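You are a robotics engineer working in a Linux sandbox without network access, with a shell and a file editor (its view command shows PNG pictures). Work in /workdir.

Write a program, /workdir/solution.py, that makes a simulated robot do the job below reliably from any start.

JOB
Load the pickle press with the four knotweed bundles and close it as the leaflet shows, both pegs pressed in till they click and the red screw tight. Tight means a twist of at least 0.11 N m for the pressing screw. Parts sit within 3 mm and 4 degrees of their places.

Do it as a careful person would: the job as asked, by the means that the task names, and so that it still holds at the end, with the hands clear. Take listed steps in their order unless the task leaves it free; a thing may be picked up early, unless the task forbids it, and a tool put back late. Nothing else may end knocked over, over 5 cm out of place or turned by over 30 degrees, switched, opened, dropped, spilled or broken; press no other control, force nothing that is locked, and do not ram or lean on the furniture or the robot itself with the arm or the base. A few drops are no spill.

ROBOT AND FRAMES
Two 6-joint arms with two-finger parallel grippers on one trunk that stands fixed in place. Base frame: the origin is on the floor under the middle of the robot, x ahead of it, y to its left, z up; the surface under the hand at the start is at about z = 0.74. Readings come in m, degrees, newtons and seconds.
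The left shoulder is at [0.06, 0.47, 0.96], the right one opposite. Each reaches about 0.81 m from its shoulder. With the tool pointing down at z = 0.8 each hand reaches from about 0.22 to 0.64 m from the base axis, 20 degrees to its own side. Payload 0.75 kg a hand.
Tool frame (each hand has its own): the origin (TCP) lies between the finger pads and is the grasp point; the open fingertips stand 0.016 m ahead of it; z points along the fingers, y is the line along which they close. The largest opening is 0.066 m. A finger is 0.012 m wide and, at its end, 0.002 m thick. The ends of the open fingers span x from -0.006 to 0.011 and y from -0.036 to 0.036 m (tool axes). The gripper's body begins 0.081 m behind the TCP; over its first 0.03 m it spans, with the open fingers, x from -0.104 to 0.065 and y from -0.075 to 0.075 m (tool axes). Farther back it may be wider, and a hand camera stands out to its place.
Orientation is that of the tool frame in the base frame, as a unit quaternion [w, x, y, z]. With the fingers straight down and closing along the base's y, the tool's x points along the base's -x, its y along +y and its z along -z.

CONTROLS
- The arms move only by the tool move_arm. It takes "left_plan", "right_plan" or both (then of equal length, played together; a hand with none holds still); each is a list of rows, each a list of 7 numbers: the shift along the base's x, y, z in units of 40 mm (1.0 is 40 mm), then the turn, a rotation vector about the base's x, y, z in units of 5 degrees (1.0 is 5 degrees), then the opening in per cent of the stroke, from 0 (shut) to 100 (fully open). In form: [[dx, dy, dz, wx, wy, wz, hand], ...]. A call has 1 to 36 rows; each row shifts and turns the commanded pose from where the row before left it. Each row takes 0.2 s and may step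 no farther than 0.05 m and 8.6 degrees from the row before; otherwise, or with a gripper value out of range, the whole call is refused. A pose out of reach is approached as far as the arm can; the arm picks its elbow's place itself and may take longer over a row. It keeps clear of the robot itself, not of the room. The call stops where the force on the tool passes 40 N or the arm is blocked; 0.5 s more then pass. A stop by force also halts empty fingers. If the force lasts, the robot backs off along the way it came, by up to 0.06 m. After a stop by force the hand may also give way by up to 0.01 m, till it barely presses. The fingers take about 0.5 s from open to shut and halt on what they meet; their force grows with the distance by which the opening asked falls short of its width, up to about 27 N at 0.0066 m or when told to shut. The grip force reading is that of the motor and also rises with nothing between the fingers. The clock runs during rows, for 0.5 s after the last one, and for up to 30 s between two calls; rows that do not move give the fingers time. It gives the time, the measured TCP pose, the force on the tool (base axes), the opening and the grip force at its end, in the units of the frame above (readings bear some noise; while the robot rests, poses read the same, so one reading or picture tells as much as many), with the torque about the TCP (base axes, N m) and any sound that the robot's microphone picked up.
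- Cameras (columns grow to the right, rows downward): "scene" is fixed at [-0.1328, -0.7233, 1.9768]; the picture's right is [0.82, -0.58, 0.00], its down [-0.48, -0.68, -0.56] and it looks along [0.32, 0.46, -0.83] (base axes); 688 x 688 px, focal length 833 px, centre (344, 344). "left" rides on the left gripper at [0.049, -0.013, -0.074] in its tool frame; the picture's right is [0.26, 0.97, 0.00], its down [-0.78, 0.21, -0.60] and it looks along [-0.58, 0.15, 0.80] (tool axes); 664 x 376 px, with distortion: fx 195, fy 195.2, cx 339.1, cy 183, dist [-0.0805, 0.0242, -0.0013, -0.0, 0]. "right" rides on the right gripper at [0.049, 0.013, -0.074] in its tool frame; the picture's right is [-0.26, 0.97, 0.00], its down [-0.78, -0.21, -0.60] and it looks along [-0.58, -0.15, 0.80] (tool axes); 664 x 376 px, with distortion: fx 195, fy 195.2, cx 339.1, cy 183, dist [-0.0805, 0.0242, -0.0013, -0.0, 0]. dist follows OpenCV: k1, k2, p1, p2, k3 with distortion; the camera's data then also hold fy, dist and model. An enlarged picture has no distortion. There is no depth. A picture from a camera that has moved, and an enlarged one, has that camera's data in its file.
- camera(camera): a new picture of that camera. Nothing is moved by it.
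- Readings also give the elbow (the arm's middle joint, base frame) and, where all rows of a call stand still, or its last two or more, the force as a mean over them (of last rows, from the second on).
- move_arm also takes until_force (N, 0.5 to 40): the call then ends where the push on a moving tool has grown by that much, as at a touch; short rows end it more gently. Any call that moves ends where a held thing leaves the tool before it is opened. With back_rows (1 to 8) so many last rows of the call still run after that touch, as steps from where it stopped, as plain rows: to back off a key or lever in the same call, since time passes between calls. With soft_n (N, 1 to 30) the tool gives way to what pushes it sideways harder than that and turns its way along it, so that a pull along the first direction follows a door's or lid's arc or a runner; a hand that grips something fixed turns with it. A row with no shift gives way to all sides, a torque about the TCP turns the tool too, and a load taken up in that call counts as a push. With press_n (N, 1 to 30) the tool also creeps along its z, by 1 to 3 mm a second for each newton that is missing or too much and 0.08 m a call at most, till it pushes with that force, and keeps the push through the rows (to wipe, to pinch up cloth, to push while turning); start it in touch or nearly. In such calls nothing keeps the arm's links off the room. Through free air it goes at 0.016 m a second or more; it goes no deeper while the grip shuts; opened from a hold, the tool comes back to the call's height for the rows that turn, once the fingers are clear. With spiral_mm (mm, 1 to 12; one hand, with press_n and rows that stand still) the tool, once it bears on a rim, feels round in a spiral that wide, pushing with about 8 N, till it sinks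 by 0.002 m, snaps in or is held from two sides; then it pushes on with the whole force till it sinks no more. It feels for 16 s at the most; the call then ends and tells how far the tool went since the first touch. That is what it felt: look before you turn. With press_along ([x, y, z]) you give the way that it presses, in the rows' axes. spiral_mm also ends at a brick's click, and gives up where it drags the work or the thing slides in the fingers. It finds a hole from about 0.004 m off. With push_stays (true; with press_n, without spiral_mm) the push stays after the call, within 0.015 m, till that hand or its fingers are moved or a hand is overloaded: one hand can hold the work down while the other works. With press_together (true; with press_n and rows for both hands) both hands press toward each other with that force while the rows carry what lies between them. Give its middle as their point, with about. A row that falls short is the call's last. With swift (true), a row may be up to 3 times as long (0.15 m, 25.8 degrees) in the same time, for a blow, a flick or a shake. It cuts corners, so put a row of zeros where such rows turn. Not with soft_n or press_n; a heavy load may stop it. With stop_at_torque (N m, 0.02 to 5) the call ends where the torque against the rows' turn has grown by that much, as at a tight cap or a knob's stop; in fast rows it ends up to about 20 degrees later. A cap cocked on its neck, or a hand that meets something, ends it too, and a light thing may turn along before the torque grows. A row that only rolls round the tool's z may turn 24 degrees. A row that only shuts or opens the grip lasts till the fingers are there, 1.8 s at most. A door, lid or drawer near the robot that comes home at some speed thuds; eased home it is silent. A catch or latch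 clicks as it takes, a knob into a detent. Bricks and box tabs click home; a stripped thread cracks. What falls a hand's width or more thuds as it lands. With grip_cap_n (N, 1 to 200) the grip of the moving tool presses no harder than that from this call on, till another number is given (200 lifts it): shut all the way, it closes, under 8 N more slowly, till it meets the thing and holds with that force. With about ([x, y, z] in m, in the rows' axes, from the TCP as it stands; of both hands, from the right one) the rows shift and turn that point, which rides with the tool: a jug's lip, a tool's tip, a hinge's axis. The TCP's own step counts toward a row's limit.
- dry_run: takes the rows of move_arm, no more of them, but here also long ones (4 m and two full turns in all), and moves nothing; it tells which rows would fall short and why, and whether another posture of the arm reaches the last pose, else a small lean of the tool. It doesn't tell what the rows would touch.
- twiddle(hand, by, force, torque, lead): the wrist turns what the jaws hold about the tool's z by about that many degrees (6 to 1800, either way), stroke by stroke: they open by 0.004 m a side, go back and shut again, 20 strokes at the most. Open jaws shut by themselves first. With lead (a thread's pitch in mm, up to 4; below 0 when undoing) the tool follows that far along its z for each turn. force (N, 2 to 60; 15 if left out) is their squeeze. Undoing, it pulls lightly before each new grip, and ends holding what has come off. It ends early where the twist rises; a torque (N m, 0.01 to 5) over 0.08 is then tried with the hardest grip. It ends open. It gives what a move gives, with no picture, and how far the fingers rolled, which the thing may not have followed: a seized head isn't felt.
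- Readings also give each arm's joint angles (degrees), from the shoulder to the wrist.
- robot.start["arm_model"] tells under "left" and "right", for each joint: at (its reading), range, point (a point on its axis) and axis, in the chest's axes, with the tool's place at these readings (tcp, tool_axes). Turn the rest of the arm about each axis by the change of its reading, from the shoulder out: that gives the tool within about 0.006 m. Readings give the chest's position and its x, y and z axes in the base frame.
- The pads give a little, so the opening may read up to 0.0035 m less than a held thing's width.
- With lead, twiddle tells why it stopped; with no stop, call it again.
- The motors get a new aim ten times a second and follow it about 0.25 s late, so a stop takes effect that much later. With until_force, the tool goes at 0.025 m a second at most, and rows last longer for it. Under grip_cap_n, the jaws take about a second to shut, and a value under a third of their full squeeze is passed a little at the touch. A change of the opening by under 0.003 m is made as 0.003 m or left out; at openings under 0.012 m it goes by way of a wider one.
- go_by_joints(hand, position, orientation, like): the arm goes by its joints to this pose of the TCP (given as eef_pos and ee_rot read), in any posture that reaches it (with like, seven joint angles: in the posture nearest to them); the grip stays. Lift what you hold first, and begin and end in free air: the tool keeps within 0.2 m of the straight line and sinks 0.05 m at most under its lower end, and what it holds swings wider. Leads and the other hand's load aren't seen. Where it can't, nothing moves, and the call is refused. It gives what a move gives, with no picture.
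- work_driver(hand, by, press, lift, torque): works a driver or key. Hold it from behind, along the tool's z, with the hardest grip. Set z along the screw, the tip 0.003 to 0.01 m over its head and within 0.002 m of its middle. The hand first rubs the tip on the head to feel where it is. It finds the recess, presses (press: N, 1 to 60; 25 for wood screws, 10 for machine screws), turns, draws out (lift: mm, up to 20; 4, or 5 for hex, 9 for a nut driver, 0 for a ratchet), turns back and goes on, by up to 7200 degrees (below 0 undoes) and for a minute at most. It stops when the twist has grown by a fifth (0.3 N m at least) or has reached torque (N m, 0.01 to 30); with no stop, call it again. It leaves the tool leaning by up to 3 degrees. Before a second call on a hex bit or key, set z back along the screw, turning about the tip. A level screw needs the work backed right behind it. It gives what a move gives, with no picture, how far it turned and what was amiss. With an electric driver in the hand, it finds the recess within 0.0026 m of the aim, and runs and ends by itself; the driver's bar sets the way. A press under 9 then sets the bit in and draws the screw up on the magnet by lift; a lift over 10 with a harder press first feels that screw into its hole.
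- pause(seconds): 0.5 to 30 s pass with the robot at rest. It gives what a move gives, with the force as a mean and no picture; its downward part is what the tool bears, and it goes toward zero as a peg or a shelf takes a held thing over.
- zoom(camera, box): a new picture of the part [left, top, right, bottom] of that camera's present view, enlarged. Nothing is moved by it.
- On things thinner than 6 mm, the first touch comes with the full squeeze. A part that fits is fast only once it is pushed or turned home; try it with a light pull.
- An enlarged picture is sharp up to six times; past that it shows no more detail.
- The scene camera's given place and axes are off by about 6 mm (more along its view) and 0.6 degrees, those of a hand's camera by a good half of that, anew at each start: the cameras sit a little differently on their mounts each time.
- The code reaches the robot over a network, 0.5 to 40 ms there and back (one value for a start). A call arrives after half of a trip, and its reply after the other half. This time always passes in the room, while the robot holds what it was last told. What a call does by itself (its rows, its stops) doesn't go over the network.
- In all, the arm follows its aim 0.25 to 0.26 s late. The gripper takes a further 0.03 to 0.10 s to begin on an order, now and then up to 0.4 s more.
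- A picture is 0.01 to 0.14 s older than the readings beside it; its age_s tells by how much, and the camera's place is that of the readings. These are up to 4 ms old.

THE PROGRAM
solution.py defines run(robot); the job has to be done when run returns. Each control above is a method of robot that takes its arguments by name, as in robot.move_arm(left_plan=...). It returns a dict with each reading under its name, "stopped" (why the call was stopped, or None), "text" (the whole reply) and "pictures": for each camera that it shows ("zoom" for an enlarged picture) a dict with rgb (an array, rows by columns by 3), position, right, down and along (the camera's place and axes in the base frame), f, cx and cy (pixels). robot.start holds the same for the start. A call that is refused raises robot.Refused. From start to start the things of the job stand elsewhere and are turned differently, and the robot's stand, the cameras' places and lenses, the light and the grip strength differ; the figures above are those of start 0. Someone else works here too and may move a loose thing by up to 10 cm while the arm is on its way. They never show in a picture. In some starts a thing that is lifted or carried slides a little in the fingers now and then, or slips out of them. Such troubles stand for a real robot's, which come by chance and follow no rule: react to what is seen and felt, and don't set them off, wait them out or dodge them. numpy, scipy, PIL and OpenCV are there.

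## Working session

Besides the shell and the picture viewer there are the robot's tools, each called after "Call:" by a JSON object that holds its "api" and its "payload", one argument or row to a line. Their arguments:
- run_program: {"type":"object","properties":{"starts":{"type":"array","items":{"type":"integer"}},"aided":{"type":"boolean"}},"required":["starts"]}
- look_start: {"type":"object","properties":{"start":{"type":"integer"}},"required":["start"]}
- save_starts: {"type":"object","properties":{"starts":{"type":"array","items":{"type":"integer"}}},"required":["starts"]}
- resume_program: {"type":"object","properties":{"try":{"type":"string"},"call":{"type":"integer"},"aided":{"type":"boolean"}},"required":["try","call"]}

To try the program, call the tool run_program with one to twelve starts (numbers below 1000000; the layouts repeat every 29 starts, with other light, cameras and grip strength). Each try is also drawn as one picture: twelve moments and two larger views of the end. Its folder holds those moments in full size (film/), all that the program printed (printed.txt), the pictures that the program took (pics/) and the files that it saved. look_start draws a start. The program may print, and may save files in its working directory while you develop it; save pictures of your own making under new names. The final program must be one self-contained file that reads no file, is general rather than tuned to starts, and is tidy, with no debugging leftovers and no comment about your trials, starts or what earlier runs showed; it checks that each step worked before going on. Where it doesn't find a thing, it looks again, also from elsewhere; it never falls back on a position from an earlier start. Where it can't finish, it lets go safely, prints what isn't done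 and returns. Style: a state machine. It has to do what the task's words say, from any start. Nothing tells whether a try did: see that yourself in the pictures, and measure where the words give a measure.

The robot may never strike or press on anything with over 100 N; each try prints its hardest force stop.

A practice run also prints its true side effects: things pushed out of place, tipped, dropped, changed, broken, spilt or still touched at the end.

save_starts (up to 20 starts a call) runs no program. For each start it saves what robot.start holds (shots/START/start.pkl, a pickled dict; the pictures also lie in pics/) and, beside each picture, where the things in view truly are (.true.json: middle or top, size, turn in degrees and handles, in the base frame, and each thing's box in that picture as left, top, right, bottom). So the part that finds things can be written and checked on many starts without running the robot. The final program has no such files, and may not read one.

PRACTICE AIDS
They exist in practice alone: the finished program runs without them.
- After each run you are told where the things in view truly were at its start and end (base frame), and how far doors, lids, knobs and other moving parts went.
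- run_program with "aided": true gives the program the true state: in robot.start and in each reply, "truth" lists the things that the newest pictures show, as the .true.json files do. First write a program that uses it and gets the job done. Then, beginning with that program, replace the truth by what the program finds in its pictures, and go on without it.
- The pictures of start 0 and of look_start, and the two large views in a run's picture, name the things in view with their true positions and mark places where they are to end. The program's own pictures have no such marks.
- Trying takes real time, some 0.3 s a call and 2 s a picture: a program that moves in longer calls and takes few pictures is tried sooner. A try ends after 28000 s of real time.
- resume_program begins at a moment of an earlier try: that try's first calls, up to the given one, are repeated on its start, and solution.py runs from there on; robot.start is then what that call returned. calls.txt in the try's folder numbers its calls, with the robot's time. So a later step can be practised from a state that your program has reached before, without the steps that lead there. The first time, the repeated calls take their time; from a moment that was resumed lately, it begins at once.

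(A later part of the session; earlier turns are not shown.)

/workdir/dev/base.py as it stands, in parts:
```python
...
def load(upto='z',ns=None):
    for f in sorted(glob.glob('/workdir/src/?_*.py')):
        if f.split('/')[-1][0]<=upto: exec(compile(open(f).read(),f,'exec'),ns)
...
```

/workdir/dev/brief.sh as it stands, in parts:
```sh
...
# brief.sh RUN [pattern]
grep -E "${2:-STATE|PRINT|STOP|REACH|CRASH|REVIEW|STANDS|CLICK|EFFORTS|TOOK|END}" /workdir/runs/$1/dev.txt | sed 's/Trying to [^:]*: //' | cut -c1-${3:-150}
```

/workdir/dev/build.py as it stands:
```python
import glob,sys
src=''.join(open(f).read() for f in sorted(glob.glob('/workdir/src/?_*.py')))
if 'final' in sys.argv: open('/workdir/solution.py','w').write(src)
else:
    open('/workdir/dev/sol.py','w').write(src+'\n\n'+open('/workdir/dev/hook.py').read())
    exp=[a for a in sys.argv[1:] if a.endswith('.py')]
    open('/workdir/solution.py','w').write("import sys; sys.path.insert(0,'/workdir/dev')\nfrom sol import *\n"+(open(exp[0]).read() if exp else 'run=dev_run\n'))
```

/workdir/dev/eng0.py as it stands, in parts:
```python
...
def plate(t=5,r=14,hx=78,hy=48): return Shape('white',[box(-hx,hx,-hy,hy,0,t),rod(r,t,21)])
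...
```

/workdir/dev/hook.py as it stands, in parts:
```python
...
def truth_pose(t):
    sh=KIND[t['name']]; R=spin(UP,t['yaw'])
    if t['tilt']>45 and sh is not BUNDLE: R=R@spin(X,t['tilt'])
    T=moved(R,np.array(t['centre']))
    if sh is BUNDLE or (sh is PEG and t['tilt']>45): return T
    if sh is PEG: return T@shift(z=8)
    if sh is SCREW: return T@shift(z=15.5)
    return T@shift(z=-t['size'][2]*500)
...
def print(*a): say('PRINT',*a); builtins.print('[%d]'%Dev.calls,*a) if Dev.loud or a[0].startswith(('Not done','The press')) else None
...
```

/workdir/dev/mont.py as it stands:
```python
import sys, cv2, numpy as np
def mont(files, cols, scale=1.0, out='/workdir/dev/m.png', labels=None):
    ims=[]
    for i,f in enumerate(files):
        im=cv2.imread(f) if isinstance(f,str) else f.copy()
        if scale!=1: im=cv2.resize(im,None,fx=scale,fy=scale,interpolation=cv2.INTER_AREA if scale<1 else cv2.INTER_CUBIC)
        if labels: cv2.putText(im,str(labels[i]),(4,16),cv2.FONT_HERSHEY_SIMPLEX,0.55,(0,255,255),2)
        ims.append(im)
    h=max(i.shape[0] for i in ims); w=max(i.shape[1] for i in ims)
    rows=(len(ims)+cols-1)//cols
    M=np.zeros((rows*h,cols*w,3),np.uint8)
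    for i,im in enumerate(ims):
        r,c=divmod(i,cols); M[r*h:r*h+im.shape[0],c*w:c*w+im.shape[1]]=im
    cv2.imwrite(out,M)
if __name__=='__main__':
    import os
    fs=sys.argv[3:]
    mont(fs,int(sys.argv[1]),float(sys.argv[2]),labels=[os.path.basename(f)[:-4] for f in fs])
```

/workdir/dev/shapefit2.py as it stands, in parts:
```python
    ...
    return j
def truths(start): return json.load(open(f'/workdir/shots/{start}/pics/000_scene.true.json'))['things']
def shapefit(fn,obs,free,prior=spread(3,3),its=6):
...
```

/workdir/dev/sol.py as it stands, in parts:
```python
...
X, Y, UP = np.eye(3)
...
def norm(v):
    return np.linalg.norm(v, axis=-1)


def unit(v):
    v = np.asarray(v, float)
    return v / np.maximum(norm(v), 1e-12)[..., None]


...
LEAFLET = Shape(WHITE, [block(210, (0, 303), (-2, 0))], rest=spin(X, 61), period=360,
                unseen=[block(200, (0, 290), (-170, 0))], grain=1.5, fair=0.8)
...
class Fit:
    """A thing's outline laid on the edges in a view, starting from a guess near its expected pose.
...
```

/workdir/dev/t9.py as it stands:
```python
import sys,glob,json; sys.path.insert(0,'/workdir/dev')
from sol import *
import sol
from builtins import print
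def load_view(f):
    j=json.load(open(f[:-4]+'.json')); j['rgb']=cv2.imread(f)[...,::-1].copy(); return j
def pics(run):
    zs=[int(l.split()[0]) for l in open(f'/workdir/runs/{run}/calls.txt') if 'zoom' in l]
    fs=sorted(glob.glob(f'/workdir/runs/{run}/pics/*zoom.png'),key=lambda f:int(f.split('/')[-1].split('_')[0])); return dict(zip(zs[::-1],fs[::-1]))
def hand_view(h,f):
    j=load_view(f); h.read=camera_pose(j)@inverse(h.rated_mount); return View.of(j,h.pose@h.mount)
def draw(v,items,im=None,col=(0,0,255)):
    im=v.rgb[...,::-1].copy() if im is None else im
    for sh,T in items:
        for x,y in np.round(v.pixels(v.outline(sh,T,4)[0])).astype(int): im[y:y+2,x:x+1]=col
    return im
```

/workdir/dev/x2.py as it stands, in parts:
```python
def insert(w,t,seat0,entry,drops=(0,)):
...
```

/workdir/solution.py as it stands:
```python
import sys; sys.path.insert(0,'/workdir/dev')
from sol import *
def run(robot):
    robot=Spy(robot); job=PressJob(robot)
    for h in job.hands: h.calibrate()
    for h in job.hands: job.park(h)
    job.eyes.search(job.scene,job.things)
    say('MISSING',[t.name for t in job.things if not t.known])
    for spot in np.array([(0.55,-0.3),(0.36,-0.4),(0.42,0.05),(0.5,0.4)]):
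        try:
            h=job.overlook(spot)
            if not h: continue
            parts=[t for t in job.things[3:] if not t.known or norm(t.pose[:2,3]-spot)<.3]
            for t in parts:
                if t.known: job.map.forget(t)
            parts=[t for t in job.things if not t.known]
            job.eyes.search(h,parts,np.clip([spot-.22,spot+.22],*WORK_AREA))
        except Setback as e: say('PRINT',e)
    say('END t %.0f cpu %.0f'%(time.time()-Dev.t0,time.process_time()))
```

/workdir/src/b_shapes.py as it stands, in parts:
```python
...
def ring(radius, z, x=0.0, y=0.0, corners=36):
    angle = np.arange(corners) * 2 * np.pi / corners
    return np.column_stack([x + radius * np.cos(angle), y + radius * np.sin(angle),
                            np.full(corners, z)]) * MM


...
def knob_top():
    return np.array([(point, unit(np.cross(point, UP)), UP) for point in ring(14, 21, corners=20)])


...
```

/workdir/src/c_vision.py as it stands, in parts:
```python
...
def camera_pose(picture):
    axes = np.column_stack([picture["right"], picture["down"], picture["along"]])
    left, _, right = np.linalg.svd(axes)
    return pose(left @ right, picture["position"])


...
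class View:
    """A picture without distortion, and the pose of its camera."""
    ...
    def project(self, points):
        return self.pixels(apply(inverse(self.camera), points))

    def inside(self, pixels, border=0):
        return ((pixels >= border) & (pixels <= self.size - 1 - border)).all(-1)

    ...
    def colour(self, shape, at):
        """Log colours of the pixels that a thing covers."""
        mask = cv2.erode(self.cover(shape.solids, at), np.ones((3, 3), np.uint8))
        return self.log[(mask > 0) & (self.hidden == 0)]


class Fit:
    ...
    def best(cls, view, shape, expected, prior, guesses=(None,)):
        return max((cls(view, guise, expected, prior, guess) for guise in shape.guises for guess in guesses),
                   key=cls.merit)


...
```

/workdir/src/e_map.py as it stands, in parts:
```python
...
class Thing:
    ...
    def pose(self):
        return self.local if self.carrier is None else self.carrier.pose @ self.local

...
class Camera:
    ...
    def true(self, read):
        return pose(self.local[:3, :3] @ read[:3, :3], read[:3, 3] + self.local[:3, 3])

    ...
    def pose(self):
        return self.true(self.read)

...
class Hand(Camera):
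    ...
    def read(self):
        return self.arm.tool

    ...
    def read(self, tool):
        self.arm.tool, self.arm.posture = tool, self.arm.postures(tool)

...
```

Call:
{"api": "run_program", "payload": {
  "starts": [12,3,5,6,7,9,10,13],
  "aided": true
}}

```text
start 12: the program ran to its end; ended at 133 s after 134 calls; force stops 0; side effects: none; picture: runs/045_start12/film.png
truly, at the start (base frame, m): pickle press tub middle [0.42, 0.105, 0.773], turned -92.0 degrees; drain grid middle [0.468, 0.291, 0.761], turned 172.0 degrees; knotweed bundle middle [0.298, 0.48, 0.762], turned 13.0 degrees; knotweed bundle middle [0.372, 0.443, 0.762], turned -3.0 degrees; knotweed bundle middle [0.426, 0.439, 0.762], turned 0.0 degrees; knotweed bundle middle [0.526, 0.482, 0.759], turned 60.0 degrees; pressing plate middle [0.416, -0.084, 0.758], turned -1.0 degrees; pickle press lid middle [0.414, -0.204, 0.761], turned -1.0 degrees; locking peg middle [0.658, -0.265, 0.75], turned -114.0 degrees; locking peg middle [0.379, -0.337, 0.758], turned 57.0 degrees; pressing screw middle [0.501, -0.418, 0.753], turned 150.0 degrees; pickle press board middle [0.414, -0.188, 0.754], turned -91.0 degrees; knotweed bundle board middle [0.398, 0.378, 0.744], turned -91.0 degrees; pickle press leaflet middle [0.679, 0.08, 0.873], turned -91.0 degrees
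truly, at the end (base frame, m): pickle press tub middle [0.42, 0.105, 0.773], turned -92.0 degrees; drain grid middle [0.468, 0.291, 0.761], turned 172.0 degrees; knotweed bundle middle [0.298, 0.48, 0.762], turned 13.0 degrees; knotweed bundle middle [0.372, 0.443, 0.762], turned -3.0 degrees; knotweed bundle middle [0.426, 0.439, 0.762], turned 0.0 degrees; knotweed bundle middle [0.526, 0.482, 0.759], turned 60.0 degrees; pressing plate middle [0.416, -0.084, 0.758], turned -1.0 degrees; pickle press lid middle [0.414, -0.204, 0.761], turned -1.0 degrees; locking peg middle [0.658, -0.265, 0.75], turned -114.0 degrees; locking peg middle [0.379, -0.337, 0.758], turned 57.0 degrees; pressing screw middle [0.501, -0.418, 0.753], turned 150.0 degrees; knotweed bundle board middle [0.398, 0.378, 0.744], turned -91.0 degrees; pickle press board middle [0.414, -0.188, 0.754], turned -91.0 degrees

start 3: the program ran to its end; ended at 141 s after 160 calls; force stops 0; side effects: none; picture: runs/045_start3/film.png
truly, at the start (base frame, m): pickle press tub middle [0.464, 0.107, 0.773], turned 6.0 degrees; drain grid middle [0.47, 0.318, 0.761], turned -94.0 degrees; knotweed bundle middle [0.329, 0.24, 0.754], turned 157.0 degrees; knotweed bundle middle [0.433, 0.493, 0.762], turned -2.0 degrees; knotweed bundle middle [0.487, 0.489, 0.762], turned 1.0 degrees; knotweed bundle middle [0.587, 0.434, 0.759], turned 66.0 degrees; pressing plate middle [0.476, -0.034, 0.758], turned 2.0 degrees; pickle press lid middle [0.479, -0.154, 0.761], turned 2.0 degrees; locking peg middle [0.318, -0.257, 0.75], turned 142.0 degrees; locking peg middle [0.488, -0.246, 0.758], turned -48.0 degrees; pressing screw middle [0.599, -0.35, 0.753], turned 112.0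 degrees; pickle press board middle [0.479, -0.138, 0.754], turned -88.0 degrees; knotweed bundle board middle [0.46, 0.428, 0.744], turned -90.0 degrees; pickle press leaflet middle [0.724, 0.159, 0.873], turned -92.0 degrees
truly, at the end (base frame, m): pickle press tub middle [0.464, 0.107, 0.773], turned 6.0 degrees; drain grid middle [0.47, 0.318, 0.761], turned -94.0 degrees; knotweed bundle middle [0.329, 0.24, 0.754], turned 157.0 degrees; knotweed bundle middle [0.433, 0.493, 0.762], turned -2.0 degrees; knotweed bundle middle [0.487, 0.489, 0.762], turned 1.0 degrees; knotweed bundle middle [0.587, 0.434, 0.759], turned 66.0 degrees; pressing plate middle [0.476, -0.034, 0.758], turned 2.0 degrees; pickle press lid middle [0.479, -0.154, 0.761], turned 2.0 degrees; locking peg middle [0.318, -0.257, 0.75], turned 142.0 degrees; locking peg middle [0.488, -0.246, 0.758], turned -48.0 degrees; pressing screw middle [0.599, -0.35, 0.753], turned 112.0 degrees; knotweed bundle board middle [0.46, 0.428, 0.744], turned -90.0 degrees

start 5: the program ran to its end; ended at 127 s after 138 calls; force stops 0; side effects: none; picture: runs/045_start5/film.png
truly, at the start (base frame, m): pickle press tub middle [0.488, 0.009, 0.773], turned -4.0 degrees; drain grid middle [0.446, 0.193, 0.76], turned 101.0 degrees; knotweed bundle middle [0.396, 0.39, 0.762], turned 5.0 degrees; knotweed bundle middle [0.45, 0.397, 0.762], turned 1.0 degrees; knotweed bundle middle [0.504, 0.396, 0.762], turned 4.0 degrees; knotweed bundle middle [0.598, 0.422, 0.76], turned -70.0 degrees; pressing plate middle [0.425, -0.126, 0.758], turned 177.0 degrees; pickle press lid middle [0.46, -0.25, 0.761], turned -3.0 degrees; locking peg middle [0.565, -0.44, 0.75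], turned -51.0 degrees; locking peg middle [0.308, -0.437, 0.75], turned 96.0 degrees; pressing screw middle [0.632, -0.376, 0.753], turned 113.0 degrees; knotweed bundle board middle [0.48, 0.334, 0.744], turned -87.0 degrees; pickle press board middle [0.461, -0.234, 0.754], turned -93.0 degrees
truly, at the end (base frame, m): pickle press tub middle [0.488, 0.009, 0.773], turned -4.0 degrees; drain grid middle [0.446, 0.193, 0.76], turned 101.0 degrees; knotweed bundle middle [0.396, 0.39, 0.762], turned 5.0 degrees; knotweed bundle middle [0.45, 0.397, 0.762], turned 1.0 degrees; knotweed bundle middle [0.504, 0.396, 0.762], turned 4.0 degrees; knotweed bundle middle [0.598, 0.422, 0.76], turned -70.0 degrees; pressing plate middle [0.425, -0.126, 0.758], turned 177.0 degrees; pickle press lid middle [0.46, -0.25, 0.761], turned -3.0 degrees; locking peg middle [0.565, -0.44, 0.75], turned -51.0 degrees; locking peg middle [0.308, -0.437, 0.75], turned 96.0 degrees; pressing screw middle [0.632, -0.376, 0.753], turned 113.0 degrees; knotweed bundle board middle [0.48, 0.334, 0.744], turned -87.0 degrees

start 6: the program ran to its end; ended at 123 s after 140 calls; force stops 0; side effects: none; picture: runs/045_start6/film.png
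truly, at the start (base frame, m): pickle press tub middle [0.486, 0.07, 0.773], turned -89.0 degrees; drain grid middle [0.46, 0.266, 0.761], turned 0.0 degrees; knotweed bundle middle [0.365, 0.474, 0.759], turned -5.0 degrees; knotweed bundle middle [0.433, 0.393, 0.762], turned -2.0 degrees; knotweed bundle middle [0.487, 0.389, 0.762], turned 1.0 degrees; knotweed bundle middle [0.62, 0.484, 0.754], turned -38.0 degrees; pressing plate middle [0.447, -0.13, 0.758], turned -3.0 degrees; pickle press lid middle [0.44, -0.25, 0.761], turned -3.0 degrees; locking peg middle [0.408, -0.466, 0.75], turned 27.0 degrees; locking peg middle [0.477, -0.376, 0.758], turned 66.0 degrees; pressing screw middle [0.314, -0.37, 0.757], turned 53.0 degrees; pickle press board middle [0.441, -0.234, 0.754], turned -93.0 degrees; knotweed bundle board middle [0.46, 0.328, 0.744], turned -90.0 degrees; pickle press leaflet middle [0.728, 0.059, 0.873], turned -93.0 degrees
truly, at the end (base frame, m): pickle press tub middle [0.486, 0.07, 0.773], turned -89.0 degrees; drain grid middle [0.46, 0.266, 0.761], turned 0.0 degrees; knotweed bundle middle [0.365, 0.474, 0.759], turned -5.0 degrees; knotweed bundle middle [0.433, 0.393, 0.762], turned -2.0 degrees; knotweed bundle middle [0.487, 0.389, 0.762], turned 1.0 degrees; knotweed bundle middle [0.62, 0.484, 0.754], turned -38.0 degrees; pressing plate middle [0.447, -0.13, 0.758], turned -3.0 degrees; pickle press lid middle [0.44, -0.25, 0.761], turned -3.0 degrees; locking peg middle [0.408, -0.466, 0.75], turned 27.0 degrees; locking peg middle [0.477, -0.376, 0.758], turned 66.0 degrees; pressing screw middle [0.314, -0.37, 0.757], turned 53.0 degrees; knotweed bundle board middle [0.46, 0.328, 0.744], turned -90.0 degrees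; pickle press board middle [0.441, -0.234, 0.754], turned -93.0 degrees

start 7: the program ran to its end; ended at 136 s after 154 calls; force stops 0; side effects: none; picture: runs/045_start7/film.png
truly, at the start (base frame, m): pickle press tub middle [0.451, 0.046, 0.773], turned -12.0 degrees; drain grid middle [0.46, 0.266, 0.761], turned 0.0 degrees; knotweed bundle middle [0.379, 0.388, 0.762], turned 2.0 degrees; knotweed bundle middle [0.433, 0.393, 0.762], turned -2.0 degrees; knotweed bundle middle [0.487, 0.389, 0.762], turned 1.0 degrees; knotweed bundle middle [0.663, 0.429, 0.754], turned -68.0 degrees; pressing plate middle [0.397, -0.108, 0.758], turned -3.0 degrees; pickle press lid middle [0.437, -0.237, 0.761], turned -2.0 degrees; locking peg middle [0.599, -0.4, 0.75], turned -17.0 degrees; locking peg middle [0.327, -0.339, 0.758], turned -105.0 degrees; pressing screw middle [0.665, -0.324, 0.753], turned 172.0 degrees; pickle press board middle [0.438, -0.221, 0.754], turned -92.0 degrees; knotweed bundle board middle [0.46, 0.328, 0.744], turned -90.0 degrees
truly, at the end (base frame, m): pickle press tub middle [0.451, 0.046, 0.773], turned -12.0 degrees; drain grid middle [0.46, 0.266, 0.761], turned 0.0 degrees; knotweed bundle middle [0.379, 0.388, 0.762], turned 2.0 degrees; knotweed bundle middle [0.433, 0.393, 0.762], turned -2.0 degrees; knotweed bundle middle [0.487, 0.389, 0.762], turned 1.0 degrees; knotweed bundle middle [0.663, 0.429, 0.754], turned -68.0 degrees; pressing plate middle [0.397, -0.108, 0.758], turned -3.0 degrees; pickle press lid middle [0.437, -0.237, 0.761], turned -2.0 degrees; locking peg middle [0.599, -0.4, 0.75], turned -17.0 degrees; locking peg middle [0.327, -0.339, 0.758], turned -105.0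 degrees; pressing screw middle [0.665, -0.324, 0.753], turned 172.0 degrees; knotweed bundle board middle [0.46, 0.328, 0.744], turned -90.0 degrees; pickle press board middle [0.438, -0.221, 0.754], turned -92.0 degrees

start 9: the program ran to its end; ended at 111 s after 107 calls; force stops 0; side effects: none; picture: runs/045_start9/film.png
truly, at the start (base frame, m): pickle press tub middle [0.477, 0.073, 0.773], turned -179.0 degrees; drain grid middle [0.46, 0.266, 0.761], turned 0.0 degrees; knotweed bundle middle [0.366, 0.486, 0.758], turned -29.0 degrees; knotweed bundle middle [0.417, 0.377, 0.762], turned 20.0 degrees; knotweed bundle middle [0.487, 0.389, 0.762], turned 1.0 degrees; knotweed bundle middle [0.587, 0.24, 0.754], turned -2.0 degrees; pressing plate middle [0.423, -0.095, 0.758], turned -134.0 degrees; pickle press lid middle [0.452, -0.258, 0.761], turned 0.0 degrees; locking peg middle [0.296, -0.345, 0.75], turned 23.0 degrees; locking peg middle [0.738, -0.229, 0.75], turned 72.0 degrees; pressing screw middle [0.491, -0.424, 0.751], turned -125.0 degrees; pickle press board middle [0.452, -0.242, 0.754], turned -90.0 degrees; knotweed bundle board middle [0.46, 0.328, 0.744], turned -90.0 degrees
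truly, at the end (base frame, m): pickle press tub middle [0.477, 0.073, 0.773], turned -179.0 degrees; drain grid middle [0.46, 0.266, 0.761], turned 0.0 degrees; knotweed bundle middle [0.366, 0.486, 0.758], turned -29.0 degrees; knotweed bundle middle [0.417, 0.377, 0.762], turned 20.0 degrees; knotweed bundle middle [0.487, 0.389, 0.762], turned 1.0 degrees; knotweed bundle middle [0.587, 0.24, 0.754], turned -2.0 degrees; pressing plate middle [0.423, -0.095, 0.758], turned -134.0 degrees; pickle press lid middle [0.452, -0.258, 0.761], turned 0.0 degrees; locking peg middle [0.296, -0.345, 0.75], turned 23.0 degrees; locking peg middle [0.738, -0.229, 0.75], turned 72.0 degrees; pressing screw middle [0.491, -0.424, 0.751], turned -125.0 degrees; knotweed bundle board middle [0.46, 0.328, 0.744], turned -90.0 degrees

start 10: the program ran to its end; ended at 111 s after 109 calls; force stops 0; side effects: none; picture: runs/045_start10/film.png
truly, at the start (base frame, m): pickle press tub middle [0.458, -0.007, 0.773], turned -175.0 degrees; drain grid middle [0.461, 0.217, 0.761], turned -2.0 degrees; knotweed bundle middle [0.384, 0.342, 0.762], turned 0.0 degrees; knotweed bundle middle [0.438, 0.345, 0.762], turned -4.0 degrees; knotweed bundle middle [0.492, 0.339, 0.762], turned -1.0 degrees; knotweed bundle middle [0.611, 0.324, 0.754], turned -10.0 degrees; pressing plate middle [0.411, -0.163, 0.758], turned 4.0 degrees; pickle press lid middle [0.419, -0.283, 0.761], turned 4.0 degrees; locking peg middle [0.335, -0.518, 0.75], turned 83.0 degrees; locking peg middle [0.638, -0.266, 0.75], turned -149.0 degrees; pressing screw middle [0.411, -0.449, 0.753], turned 82.0 degrees; pickle press board middle [0.418, -0.267, 0.754], turned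 -86.0 degrees; knotweed bundle board middle [0.463, 0.279, 0.744], turned -92.0 degrees; pickle press leaflet middle [0.725, 0.01, 0.873], turned -90.0 degrees
truly, at the end (base frame, m): pickle press tub middle [0.458, -0.007, 0.773], turned -175.0 degrees; drain grid middle [0.461, 0.217, 0.761], turned -2.0 degrees; knotweed bundle middle [0.384, 0.342, 0.762], turned 0.0 degrees; knotweed bundle middle [0.438, 0.345, 0.762], turned -4.0 degrees; knotweed bundle middle [0.492, 0.339, 0.762], turned -1.0 degrees; knotweed bundle middle [0.611, 0.324, 0.754], turned -10.0 degrees; pressing plate middle [0.411, -0.163, 0.758], turned 4.0 degrees; pickle press lid middle [0.419, -0.283, 0.761], turned 4.0 degrees; locking peg middle [0.335, -0.518, 0.75], turned 83.0 degrees; locking peg middle [0.638, -0.266, 0.75], turned -149.0 degrees; pressing screw middle [0.411, -0.449, 0.753], turned 82.0 degrees; knotweed bundle board middle [0.463, 0.279, 0.744], turned -92.0 degrees; pickle press board middle [0.418, -0.267, 0.754], turned -86.0 degrees

start 13: the program ran to its end; ended at 116 s after 109 calls; force stops 0; side effects: none; picture: runs/045_start13/film.png
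truly, at the start (base frame, m): pickle press tub middle [0.42, -0.047, 0.773], turned 2.0 degrees; drain grid middle [0.477, 0.118, 0.759], turned 64.0 degrees; knotweed bundle middle [0.61, 0.41, 0.754], turned 88.0 degrees; knotweed bundle middle [0.383, 0.343, 0.762], turned -2.0 degrees; knotweed bundle middle [0.453, 0.308, 0.762], turned -148.0 degrees; knotweed bundle middle [0.564, 0.285, 0.754], turned -14.0 degrees; pressing plate middle [0.393, -0.189, 0.758], turned 2.0 degrees; pickle press lid middle [0.396, -0.309, 0.761], turned 2.0 degrees; locking peg middle [0.548, -0.314, 0.75], turned -61.0 degrees; locking peg middle [0.291, -0.168, 0.758], turned 116.0 degrees; pressing screw middle [0.541, -0.423, 0.753], turned -35.0 degrees; knotweed bundle board middle [0.41, 0.278, 0.744], turned -90.0 degrees; pickle press board middle [0.396, -0.293, 0.754], turned -88.0 degrees; pickle press leaflet middle [0.675, 0.01, 0.873], turned -90.0 degrees
truly, at the end (base frame, m): pickle press tub middle [0.42, -0.047, 0.773], turned 2.0 degrees; drain grid middle [0.477, 0.118, 0.759], turned 64.0 degrees; knotweed bundle middle [0.61, 0.41, 0.754], turned 88.0 degrees; knotweed bundle middle [0.383, 0.343, 0.762], turned -2.0 degrees; knotweed bundle middle [0.453, 0.308, 0.762], turned -148.0 degrees; knotweed bundle middle [0.564, 0.285, 0.754], turned -14.0 degrees; pressing plate middle [0.393, -0.189, 0.758], turned 2.0 degrees; pickle press lid middle [0.396, -0.309, 0.761], turned 2.0 degrees; locking peg middle [0.548, -0.314, 0.75], turned -61.0 degrees; locking peg middle [0.291, -0.168, 0.758], turned 116.0 degrees; pressing screw middle [0.541, -0.423, 0.753], turned -35.0 degrees; knotweed bundle board middle [0.41, 0.278, 0.744], turned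 -90.0 degrees; pickle press board middle [0.396, -0.293, 0.754], turned -88.0 degrees
```

```bash
cd /workdir; cat > dev/od.py <<'EOF'
from t9 import *
def undump(f):
    d=pickle.load(open(f,'rb')); rgb=cv2.imdecode(d['png'],1); v=View(rgb,d['focal'],d['centre'],d['camera'])
    v.hidden=np.unpackbits(d['hidden'])[:rgb.shape[0]*rgb.shape[1]].reshape(rgb.shape[:2]); v.blockers=d['blockers']; d['view']=v; d['shape']=getattr(sol,d['shape']); return d
EOF
cat > /tmp/a.py <<'EOF'
import sys; sys.path.insert(0,'/workdir/dev')
from od import *
rows={}
for f in sorted(glob.glob('/workdir/runs/045_*/o/*_c_*.pkl')):
    d=undump(f); v,sh=d['view'],d['shape']; cam=f.split('_c_')[1].split('_')[0]
    fit=Fit.best(v,sh,d['exp'],d['prior'],[d['found']])
    tr=d['truth'] or []
    dist=min([norm((truth_pose(t)[:2,3]-fit.pose[:2,3])) for t in tr]+[9])
    if sh is LEAFLET: dist=0 if norm(fit.pose[:2,3]-[.6,.07])<.16 else 1
    inner=v.colour(sh,fit.pose); 
    rows.setdefault(f.split('_c_')[1].split('_',1)[1][:-4],[]).append((dist<(.04 if cam=='scene' else .025),d['result'],cam[0],fit.match,fit.marked,fit.crisp,fit.shown,f.split('start')[1].split('_')[0].replace('/o/',':')))
for k,R in rows.items():
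    T=np.array([r[3:7] for r in R if r[0] and r[1]]); print('==',k,'true acc',len(T),'min',T.min(0),'p20',np.percentile(T,20,axis=0),'| false rej',sum(not r[0] and not r[1] for r in R))
    print('   FP',' | '.join('%s %.2f %.2f %.2f %.2f %s'%r[2:] for r in R if not r[0] and r[1]))
    print('   FN',' | '.join('%s %.2f %.2f %.2f %.2f %s'%r[2:] for r in R if r[0] and not r[1] and r[6]>.4 and r[3]>.6))
    print('   weak',' | '.join('%s %.2f %.2f %.2f %.2f %s'%r[2:] for r in R if r[0] and r[1] and (r[3]<.72 or r[6]<.55)))
EOF
python3 /tmp/a.py; grep -hE "MISSING|END|PRINT" runs/045*/dev.txt
```

```text
== leaflet true acc 8 min [0.98 0.   0.98 0.83] p20 [1. 0. 1. 1.] | false rej 0
   FP 
   FN 
   weak 
== bundle_board true acc 7 min [0.79 0.   0.76 0.54] p20 [0.91 0.   0.9  1.  ] | false rej 0
   FP s 0.69 0.00 0.67 0.85 6:0017
   FN 
   weak s 0.79 0.00 0.76 0.54 12:0017
== press_board true acc 8 min [0.7  0.   0.68 0.38] p20 [0.73 0.02 0.73 0.84] | false rej 1
   FP 
   FN 
   weak s 0.70 0.06 0.68 1.00 10:0018 | s 0.94 0.00 0.93 0.38 12:0020
== tub true acc 14 min [0.73 0.67 0.72 0.85] p20 [0.95 0.99 0.89 1.  ] | false rej 0
   FP s 0.63 0.00 0.61 0.43 6:0020
   FN 
   weak 
== lid true acc 21 min [0.83 0.71 0.83 0.41] p20 [0.99 0.98 0.98 0.59] | false rej 0
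   FP r 1.00 1.00 1.00 0.57 9:0074
   FN 
   weak r 1.00 1.00 1.00 0.51 10:0044 | s 0.83 1.00 0.83 0.41 12:0021 | r 1.00 1.00 1.00 0.43 13:0038
== grid true acc 14 min [0.79 0.84 0.79 0.51] p20 [0.95 0.91 0.95 0.75] | false rej 20
   FP l 0.94 0.87 0.94 0.70 10:0096 | l 0.69 0.03 0.69 0.93 3:0111 | s 0.68 0.10 0.66 0.71 6:0024 | r 0.77 0.56 0.76 0.51 6:0058 | s 0.72 0.09 0.72 0.52 7:0030
   FN s 0.62 0.53 0.60 1.00 7:0021
   weak l 0.95 0.89 0.95 0.51 6:0127
== plate true acc 11 min [0.88 0.   0.88 0.42] p20 [0.92 0.05 0.9  0.5 ] | false rej 86
   FP 
   FN l 0.61 0.00 0.59 0.73 12:0110 | l 0.91 0.07 0.90 0.67 12:0114 | s 0.94 0.10 0.94 0.97 3:0022 | l 0.75 0.07 0.74 0.76 3:0112 | l 0.73 0.14 0.73 0.77 3:0114 | l 0.61 0.13 0.48 0.52 3:0115 | l 0.94 0.12 0.93 0.65 5:0095 | l 0.84 0.00 0.84 0.87 6:0111 | l 0.87 0.19 0.85 0.79 6:0117 | l 0.88 0.05 0.87 0.90 7:0105 | l 0.87 0.20 0.86 0.90 7:0106 | l 0.86 0.05 0.85 0.90 7:0108 | s 0.61 0.05 0.60 0.96 9:0022
   weak r 0.91 0.20 0.89 0.50 10:0045 | r 0.96 0.38 0.94 0.42 13:0044 | r 0.92 0.25 0.90 0.48 7:0055
== screw true acc 15 min [0.74 0.   0.73 0.89] p20 [0.77 0.   0.74 1.  ] | false rej 0
   FP r 0.87 0.00 0.86 1.00 9:0083
   FN 
   weak 
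== bundle true acc 51 min [0.58 0.44 0.5  0.59] p20 [0.86 0.81 0.75 1.  ] | false rej 1
   FP l 0.88 1.00 0.74 1.00 10:0109 | s 0.55 0.00 0.55 0.45 6:0040
   FN 
   weak l 0.62 0.47 0.54 1.00 12:0128 | l 0.58 0.44 0.50 1.01 6:0140
== peg true acc 19 min [0.72 0.   0.61 0.98] p20 [0.87 0.   0.78 1.  ] | false rej 22
   FP r 0.96 0.00 0.96 1.00 6:0091
   FN 
   weak s 0.72 0.00 0.61 1.00 3:0038
[37 12] MISSING ['peg']
[109 101] END t 333 cpu 82
[58 12] MISSING ['tub', 'grid', 'plate', 'screw', 'bundle', 'bundle', 'peg']
[134 122] END t 383 cpu 101
[31 12] MISSING []
[109 103] END t 353 cpu 86
[46 12] MISSING ['plate', 'peg']
[160 122] END t 396 cpu 108
[38 12] MISSING ['peg', 'peg']
[138 110] END t 368 cpu 92
[50 12] MISSING ['screw', 'bundle', 'bundle', 'bundle', 'peg', 'peg']
[140 112] END t 376 cpu 93
[42 12] MISSING ['bundle', 'bundle']
[154 121] END t 394 cpu 102
[39 12] MISSING ['peg', 'peg']
[107 102] END t 318 cpu 79
```

```bash
cd /workdir; f() { ls runs/045_start$1/v/$2*; }; python3 dev/mont.py 5 0.55 $(f 12 0114) $(f 3 0022) $(f 7 0105) $(f 5 0095) $(f 6 0111) $(f 10 0045) $(f 6 0017) $(f 6 0020) $(f 6 0024) $(f 7 0030) $(f 3 0111) $(f 6 0058) $(f 6 0091) $(f 9 0083) $(f 7 0021); grep -E "confirm.*True|cands" runs/045_start6/dev.txt | head -24 | cut -c1-90
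```

```text
[15 12] cands [0.43 0.41 0.4  0.39 0.36 0.36 0.36 0.36] t 11
[16 12] confirm leaflet True [0.62 0.04 0.74]
[16 12] cands [0.43 0.42 0.38 0.38 0.35 0.35 0.34 0.33] t 13
[17 12] confirm bundle board True [ 0.42 -0.31  0.74]
[17 12] cands [0.42 0.4  0.36 0.36 0.35 0.35 0.34 0.34] t 17
[18 12] confirm press board True [ 0.43 -0.25  0.74]
[18 12] cands [0.55 0.3  0.3  0.3  0.3  0.29 0.29 0.28] t 26
[20 12] confirm tub True [0.37 0.05 0.74]
[20 12] cands [0.57 0.36 0.35 0.32] t 35
[21 12] confirm lid True [ 0.44 -0.27  0.74]
[21 12] cands [0.4  0.4  0.38 0.37 0.36 0.36 0.36 0.36] t 42
[24 12] confirm grid True [ 0.44 -0.15  0.74]
[24 12] cands [0.4  0.4  0.37 0.36 0.36 0.36 0.36 0.35] t 54
[32 12] confirm plate True [ 0.46 -0.27  0.74]
[32 12] cands [0.35] t 91
[33 12] cands [0.41 0.39 0.37 0.35 0.34 0.32 0.31 0.29] t 104
[40 12] confirm bundle True [0.2  0.33 0.76]
[40 12] cands [0.75 0.53 0.4  0.4  0.36 0.36 0.35 0.35] t 124
[56 47] cands [0.47 0.34 0.31 0.31 0.3 ] t 145
[57 47] confirm lid True [ 0.43 -0.26  0.74]
[57 47] cands [0.35 0.35 0.34 0.33 0.31 0.3  0.29 0.29] t 151
[58 47] confirm grid True [ 0.65 -0.08  0.74]
[58 47] cands [0.36 0.35 0.34 0.33 0.32 0.3  0.3  0.29] t 159
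[68 47] cands [] t 180
```

View /workdir/dev/m.png

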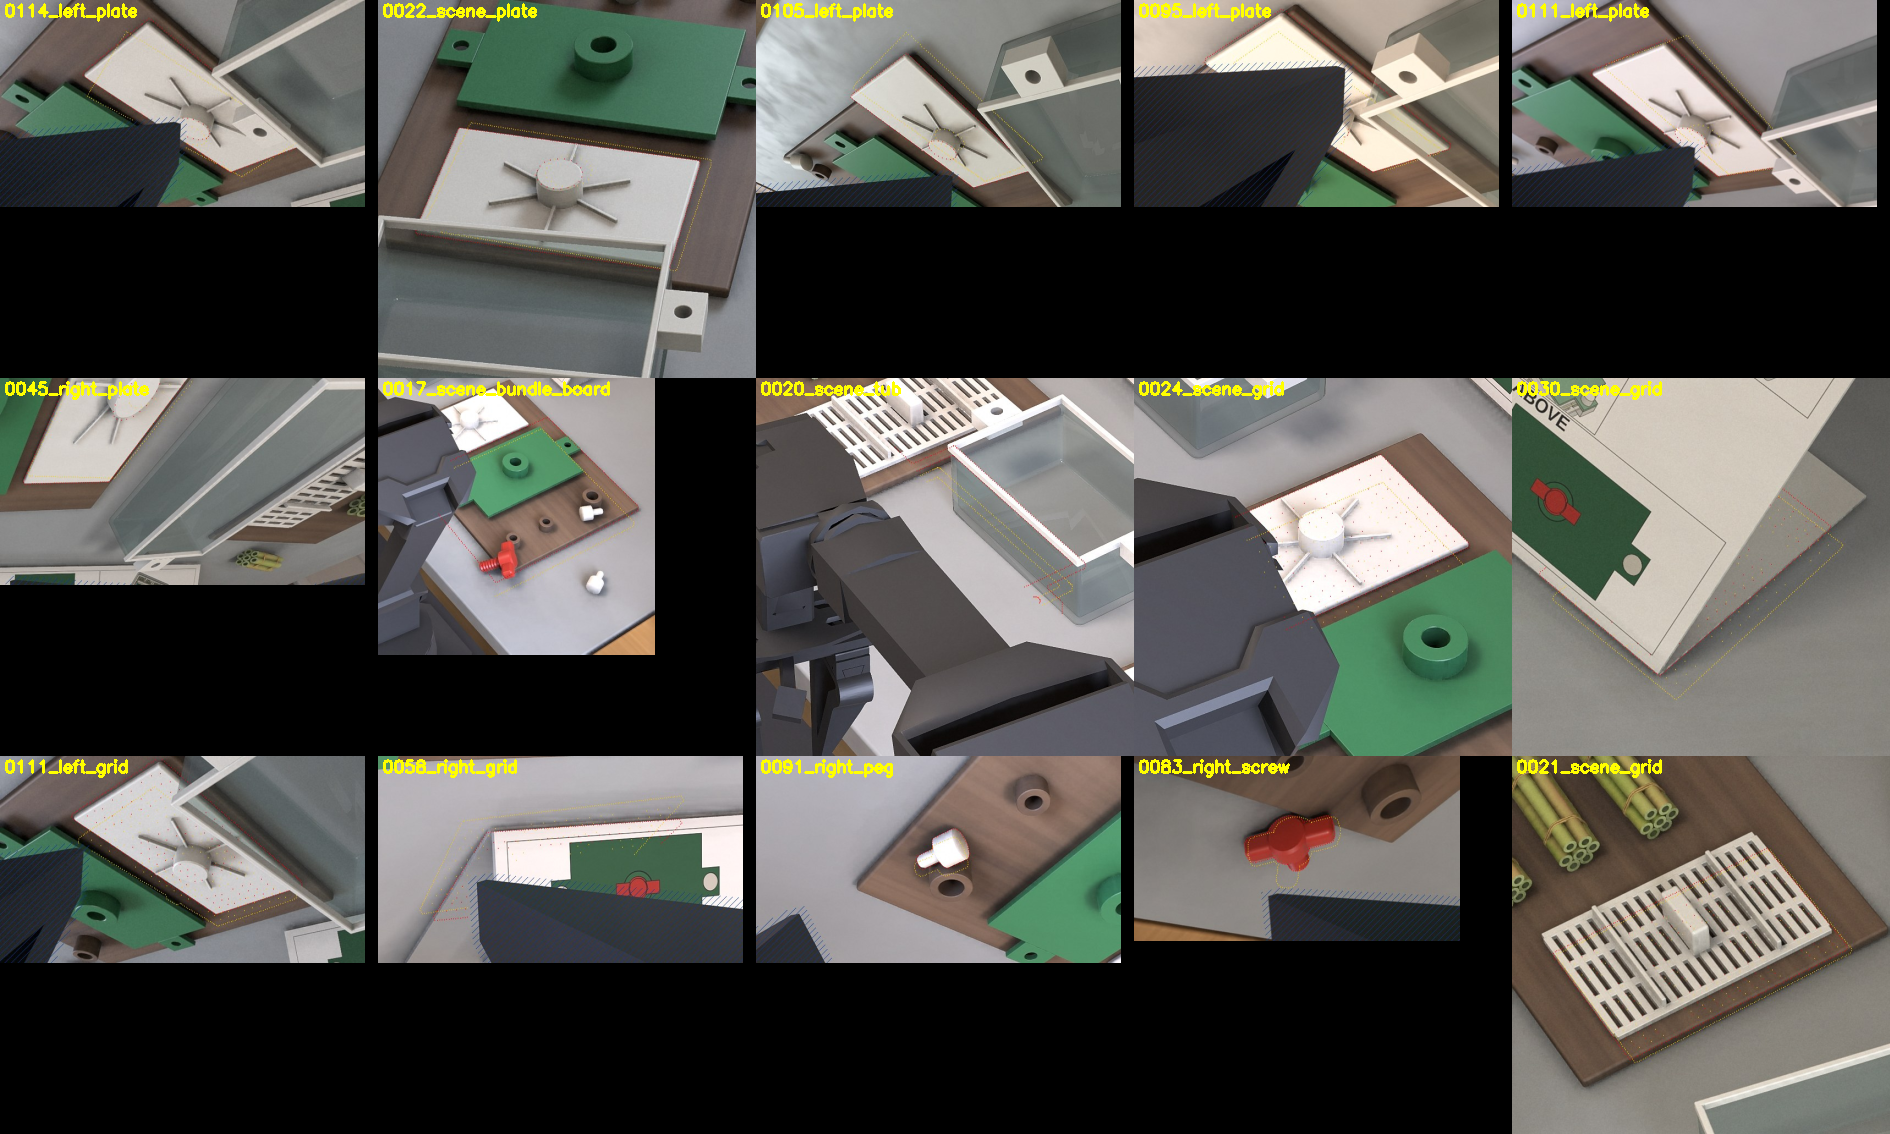

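```bash
cd /workdir; python3 - <<'EOF'
p='src/b_shapes.py'; s=open(p).read()
s=s.replace("unit(np.cross(point, UP)), UP) for point in ring(14","unit(np.cross(UP, point)), UP) for point in ring(14")
open(p,'w').write(s)
EOF
python3 dev/build.py; cat > /tmp/a.py <<'EOF'
import sys; sys.path.insert(0,'/workdir/dev')
from od import *
T=[];F=[]
for f in sorted(glob.glob('/workdir/runs/045_*/o/*_c_*plate.pkl')):
    d=undump(f); v,sh=d['view'],d['shape']; cam=f.split('_c_')[1].split('_')[0]
    fit=Fit.best(v,sh,d['exp'],d['prior'],[d['found']])
    dist=min([norm((truth_pose(t)[:2,3]-fit.pose[:2,3])) for t in d['truth']]+[9])
    if fit.match>.7 and fit.shown>.4: (T if dist<.03 else F).append('%s %.2f %.2f %.2f'%(cam[0],fit.match,fit.marked,fit.shown))
print(' | '.join(T)); print('F',' | '.join(F))
EOF
python3 /tmp/a.py; for s in 3 5 9 13; do echo $s; grep -E "cands" runs/045_start$s/dev.txt | sed -n 10p | cut -c1-80;  grep "measure scene peg" runs/045_start$s/dev.txt | awk '{$1=$2=$3=$4=$5=$6=$7="";print}' | sed 's/surp.*err//' | head -4; done
```

```text
s 0.99 0.80 1.00 | r 0.99 1.00 0.49 | r 0.98 0.85 0.60 | l 0.97 0.79 0.67 | s 0.99 0.95 1.00 | r 0.98 0.50 0.41 | r 0.98 0.90 0.66 | s 0.96 0.80 0.98 | l 0.82 0.27 0.52 | l 0.82 0.27 0.52 | s 0.98 0.85 0.84 | l 0.94 0.25 0.65 | l 0.90 0.69 0.87 | l 0.86 0.06 0.79 | s 0.97 0.65 1.00 | r 0.97 0.83 0.48 | l 0.94 0.70 0.94 | l 0.94 0.75 0.90 | l 0.91 0.65 0.90 | s 0.95 0.45 0.96 | l 0.97 0.69 0.86
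F l 0.73 0.00 0.41 | s 0.81 0.00 0.59 | r 0.83 0.00 0.55 | r 0.82 0.00 0.40 | l 0.91 0.30 1.00 | l 0.91 0.15 0.91 | s 0.73 0.00 0.40 | r 0.80 0.00 0.58 | l 0.95 0.30 0.47 | l 0.71 0.20 0.47 | s 0.91 0.20 1.00 | l 0.76 0.00 0.48 | l 0.86 0.00 0.43 | l 0.93 0.17 0.73 | r 0.79 0.00 0.48 | r 0.81 0.00 0.47 | r 0.78 0.00 0.47
3
[36 12] cands [0.47 0.43 0.4  0.39 0.39 0.38 0.38 0.38] t 143
       match 0.52 mk 0.00 cr 0.46 shown 1.00  [ 93.8 -340.1 0.2] yaw 79.8
       match 0.72 mk 0.00 cr 0.61 shown 1.00  [-6.7 12.5 1.3] yaw 69.4
       match 0.41 mk 0.00 cr 0.40 shown 1.00  [ 106.3 -416.7 -8.1] yaw -82.2
       match 0.54 mk 0.00 cr 0.52 shown 1.00  [ -46.7 -344.1 -8.2] yaw 88.5
5
[28 12] cands [0.41 0.36 0.36 0.34 0.34 0.34 0.34 0.34] t 126
       match 0.49 mk 0.00 cr 0.37 shown 1.00  [ 195. -210.8 -0.1] yaw 88.8
       match 0.28 mk 0.00 cr 0.12 shown 1.00  [-67.6 -75.2 -0.2] yaw -30.5
       match 0.36 mk 0.00 cr 0.28 shown 1.00  [ 4.6 -225. -0.2] yaw 73.1
       match 0.08 mk 0.00 cr 0.08 shown 0.23  [-65.4 804. 8. ] yaw 61.5
9
[29 12] cands [0.4  0.36 0.36 0.36 0.34 0.34 0.34 0.34] t 103
       match 0.34 mk 0.00 cr 0.26 shown 1.00  [ 37.9 -439.2 -0.5] yaw -31.4
       match 0.33 mk 0.00 cr 0.33 shown 1.00  [ -21.6 -361.4 -0.1] yaw -17.3
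       match 0.39 mk 0.00 cr 0.15 shown 0.88  [-339.8 455.4 7.1] yaw 12.5
       match 0.13 mk 0.00 cr 0.13 shown 0.95  [ 80.7 212.5 6.5] yaw 38.0
13
[28 12] cands [0.64 0.41 0.39 0.39 0.38 0.35 0.35 0.34] t 114
       match 0.97 mk 0.00 cr 0.97 shown 1.00  [ 4. -1.6 1.6] yaw 11.8
       match 0.33 mk 0.00 cr 0.29 shown 1.00  [189.9 368.9 -0.5] yaw -45.1
       match 0.76 mk 0.00 cr 0.69 shown 1.00  [ 8.8 12.3 1.7] yaw -89.9
```

```bash
cd /workdir; for s in 3 5 6 7 9 10 12 13; do echo -n "$s: "; grep -E "confirm peg True" runs/045_start$s/dev.txt | sed 's/confirm peg True//' | tr '\n' ' '; echo; done; cat > /tmp/a.py <<'EOF'
import sys; sys.path.insert(0,'/workdir/dev')
from u1 import *
ims=[]
for s in (3,5,6,7,9,10,12,13):
    f=glob.glob(f'/workdir/shots/{s}/pics/*scene.json')[0]; T=json.load(open(f[:-5]+'.true.json')); T=[v for v in T.values() if isinstance(v,list) and v and isinstance(v[0],dict)][0]
    P=pics(f'045_start{s}'); row=[]
    for t in T:
        if 'peg' in t['name']:
            for c in range(11,15):
                j=load_view(P[c]); v=View.of(j,camera_pose(j)); p=v.project(np.array(t['centre']))
                if v.inside(p): row.append(cv2.resize(cv2.getRectSubPix(v.rgb[...,::-1].copy(),(110,110),tuple(p)),None,fx=2,fy=2)); break
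    row+=[np.zeros((220,220,3),np.uint8)]*(2-len(row)); im=np.vstack(row); cv2.putText(im,str(s),(2,14),0,.5,(0,255,255)); ims.append(im)
cv2.imwrite('/workdir/dev/m.png',np.hstack(ims))
EOF
python3 /tmp/a.py
```

```text
3: [38 12]  [ 0.48 -0.24  0.75] [87 70]  [ 0.52 -0.25  0.75] 
5: [57 49]  [ 0.56 -0.43  0.75] [80 67]  [ 0.29 -0.43  0.75] 
6: [69 47]  [ 0.47 -0.38  0.75] [91 68]  [ 0.46 -0.36  0.75] [92 68]  [ 0.39 -0.46  0.75] 
7: [41 12]  [ 0.34 -0.36  0.75] [42 12]  [ 0.6  -0.42  0.75] [57 47]  [ 0.6  -0.4   0.75] [84 68]  [ 0.34 -0.33  0.75] 
9: [59 44]  [ 0.73 -0.21  0.75] [84 63]  [ 0.29 -0.33  0.75] 
10: [28 12]  [ 0.65 -0.27  0.75] [46 52]  [ 0.62 -0.27  0.75] [70 66]  [ 0.33 -0.52  0.75] 
12: [52 12]  [0.55 0.47 0.75] [74 48]  [ 0.66 -0.26  0.75] 
13: [29 12]  [ 0.29 -0.16  0.75] [31 12]  [ 0.55 -0.29  0.75] [46 44]  [ 0.56 -0.3   0.75] [66 65]  [ 0.52 -0.31  0.75] 
```

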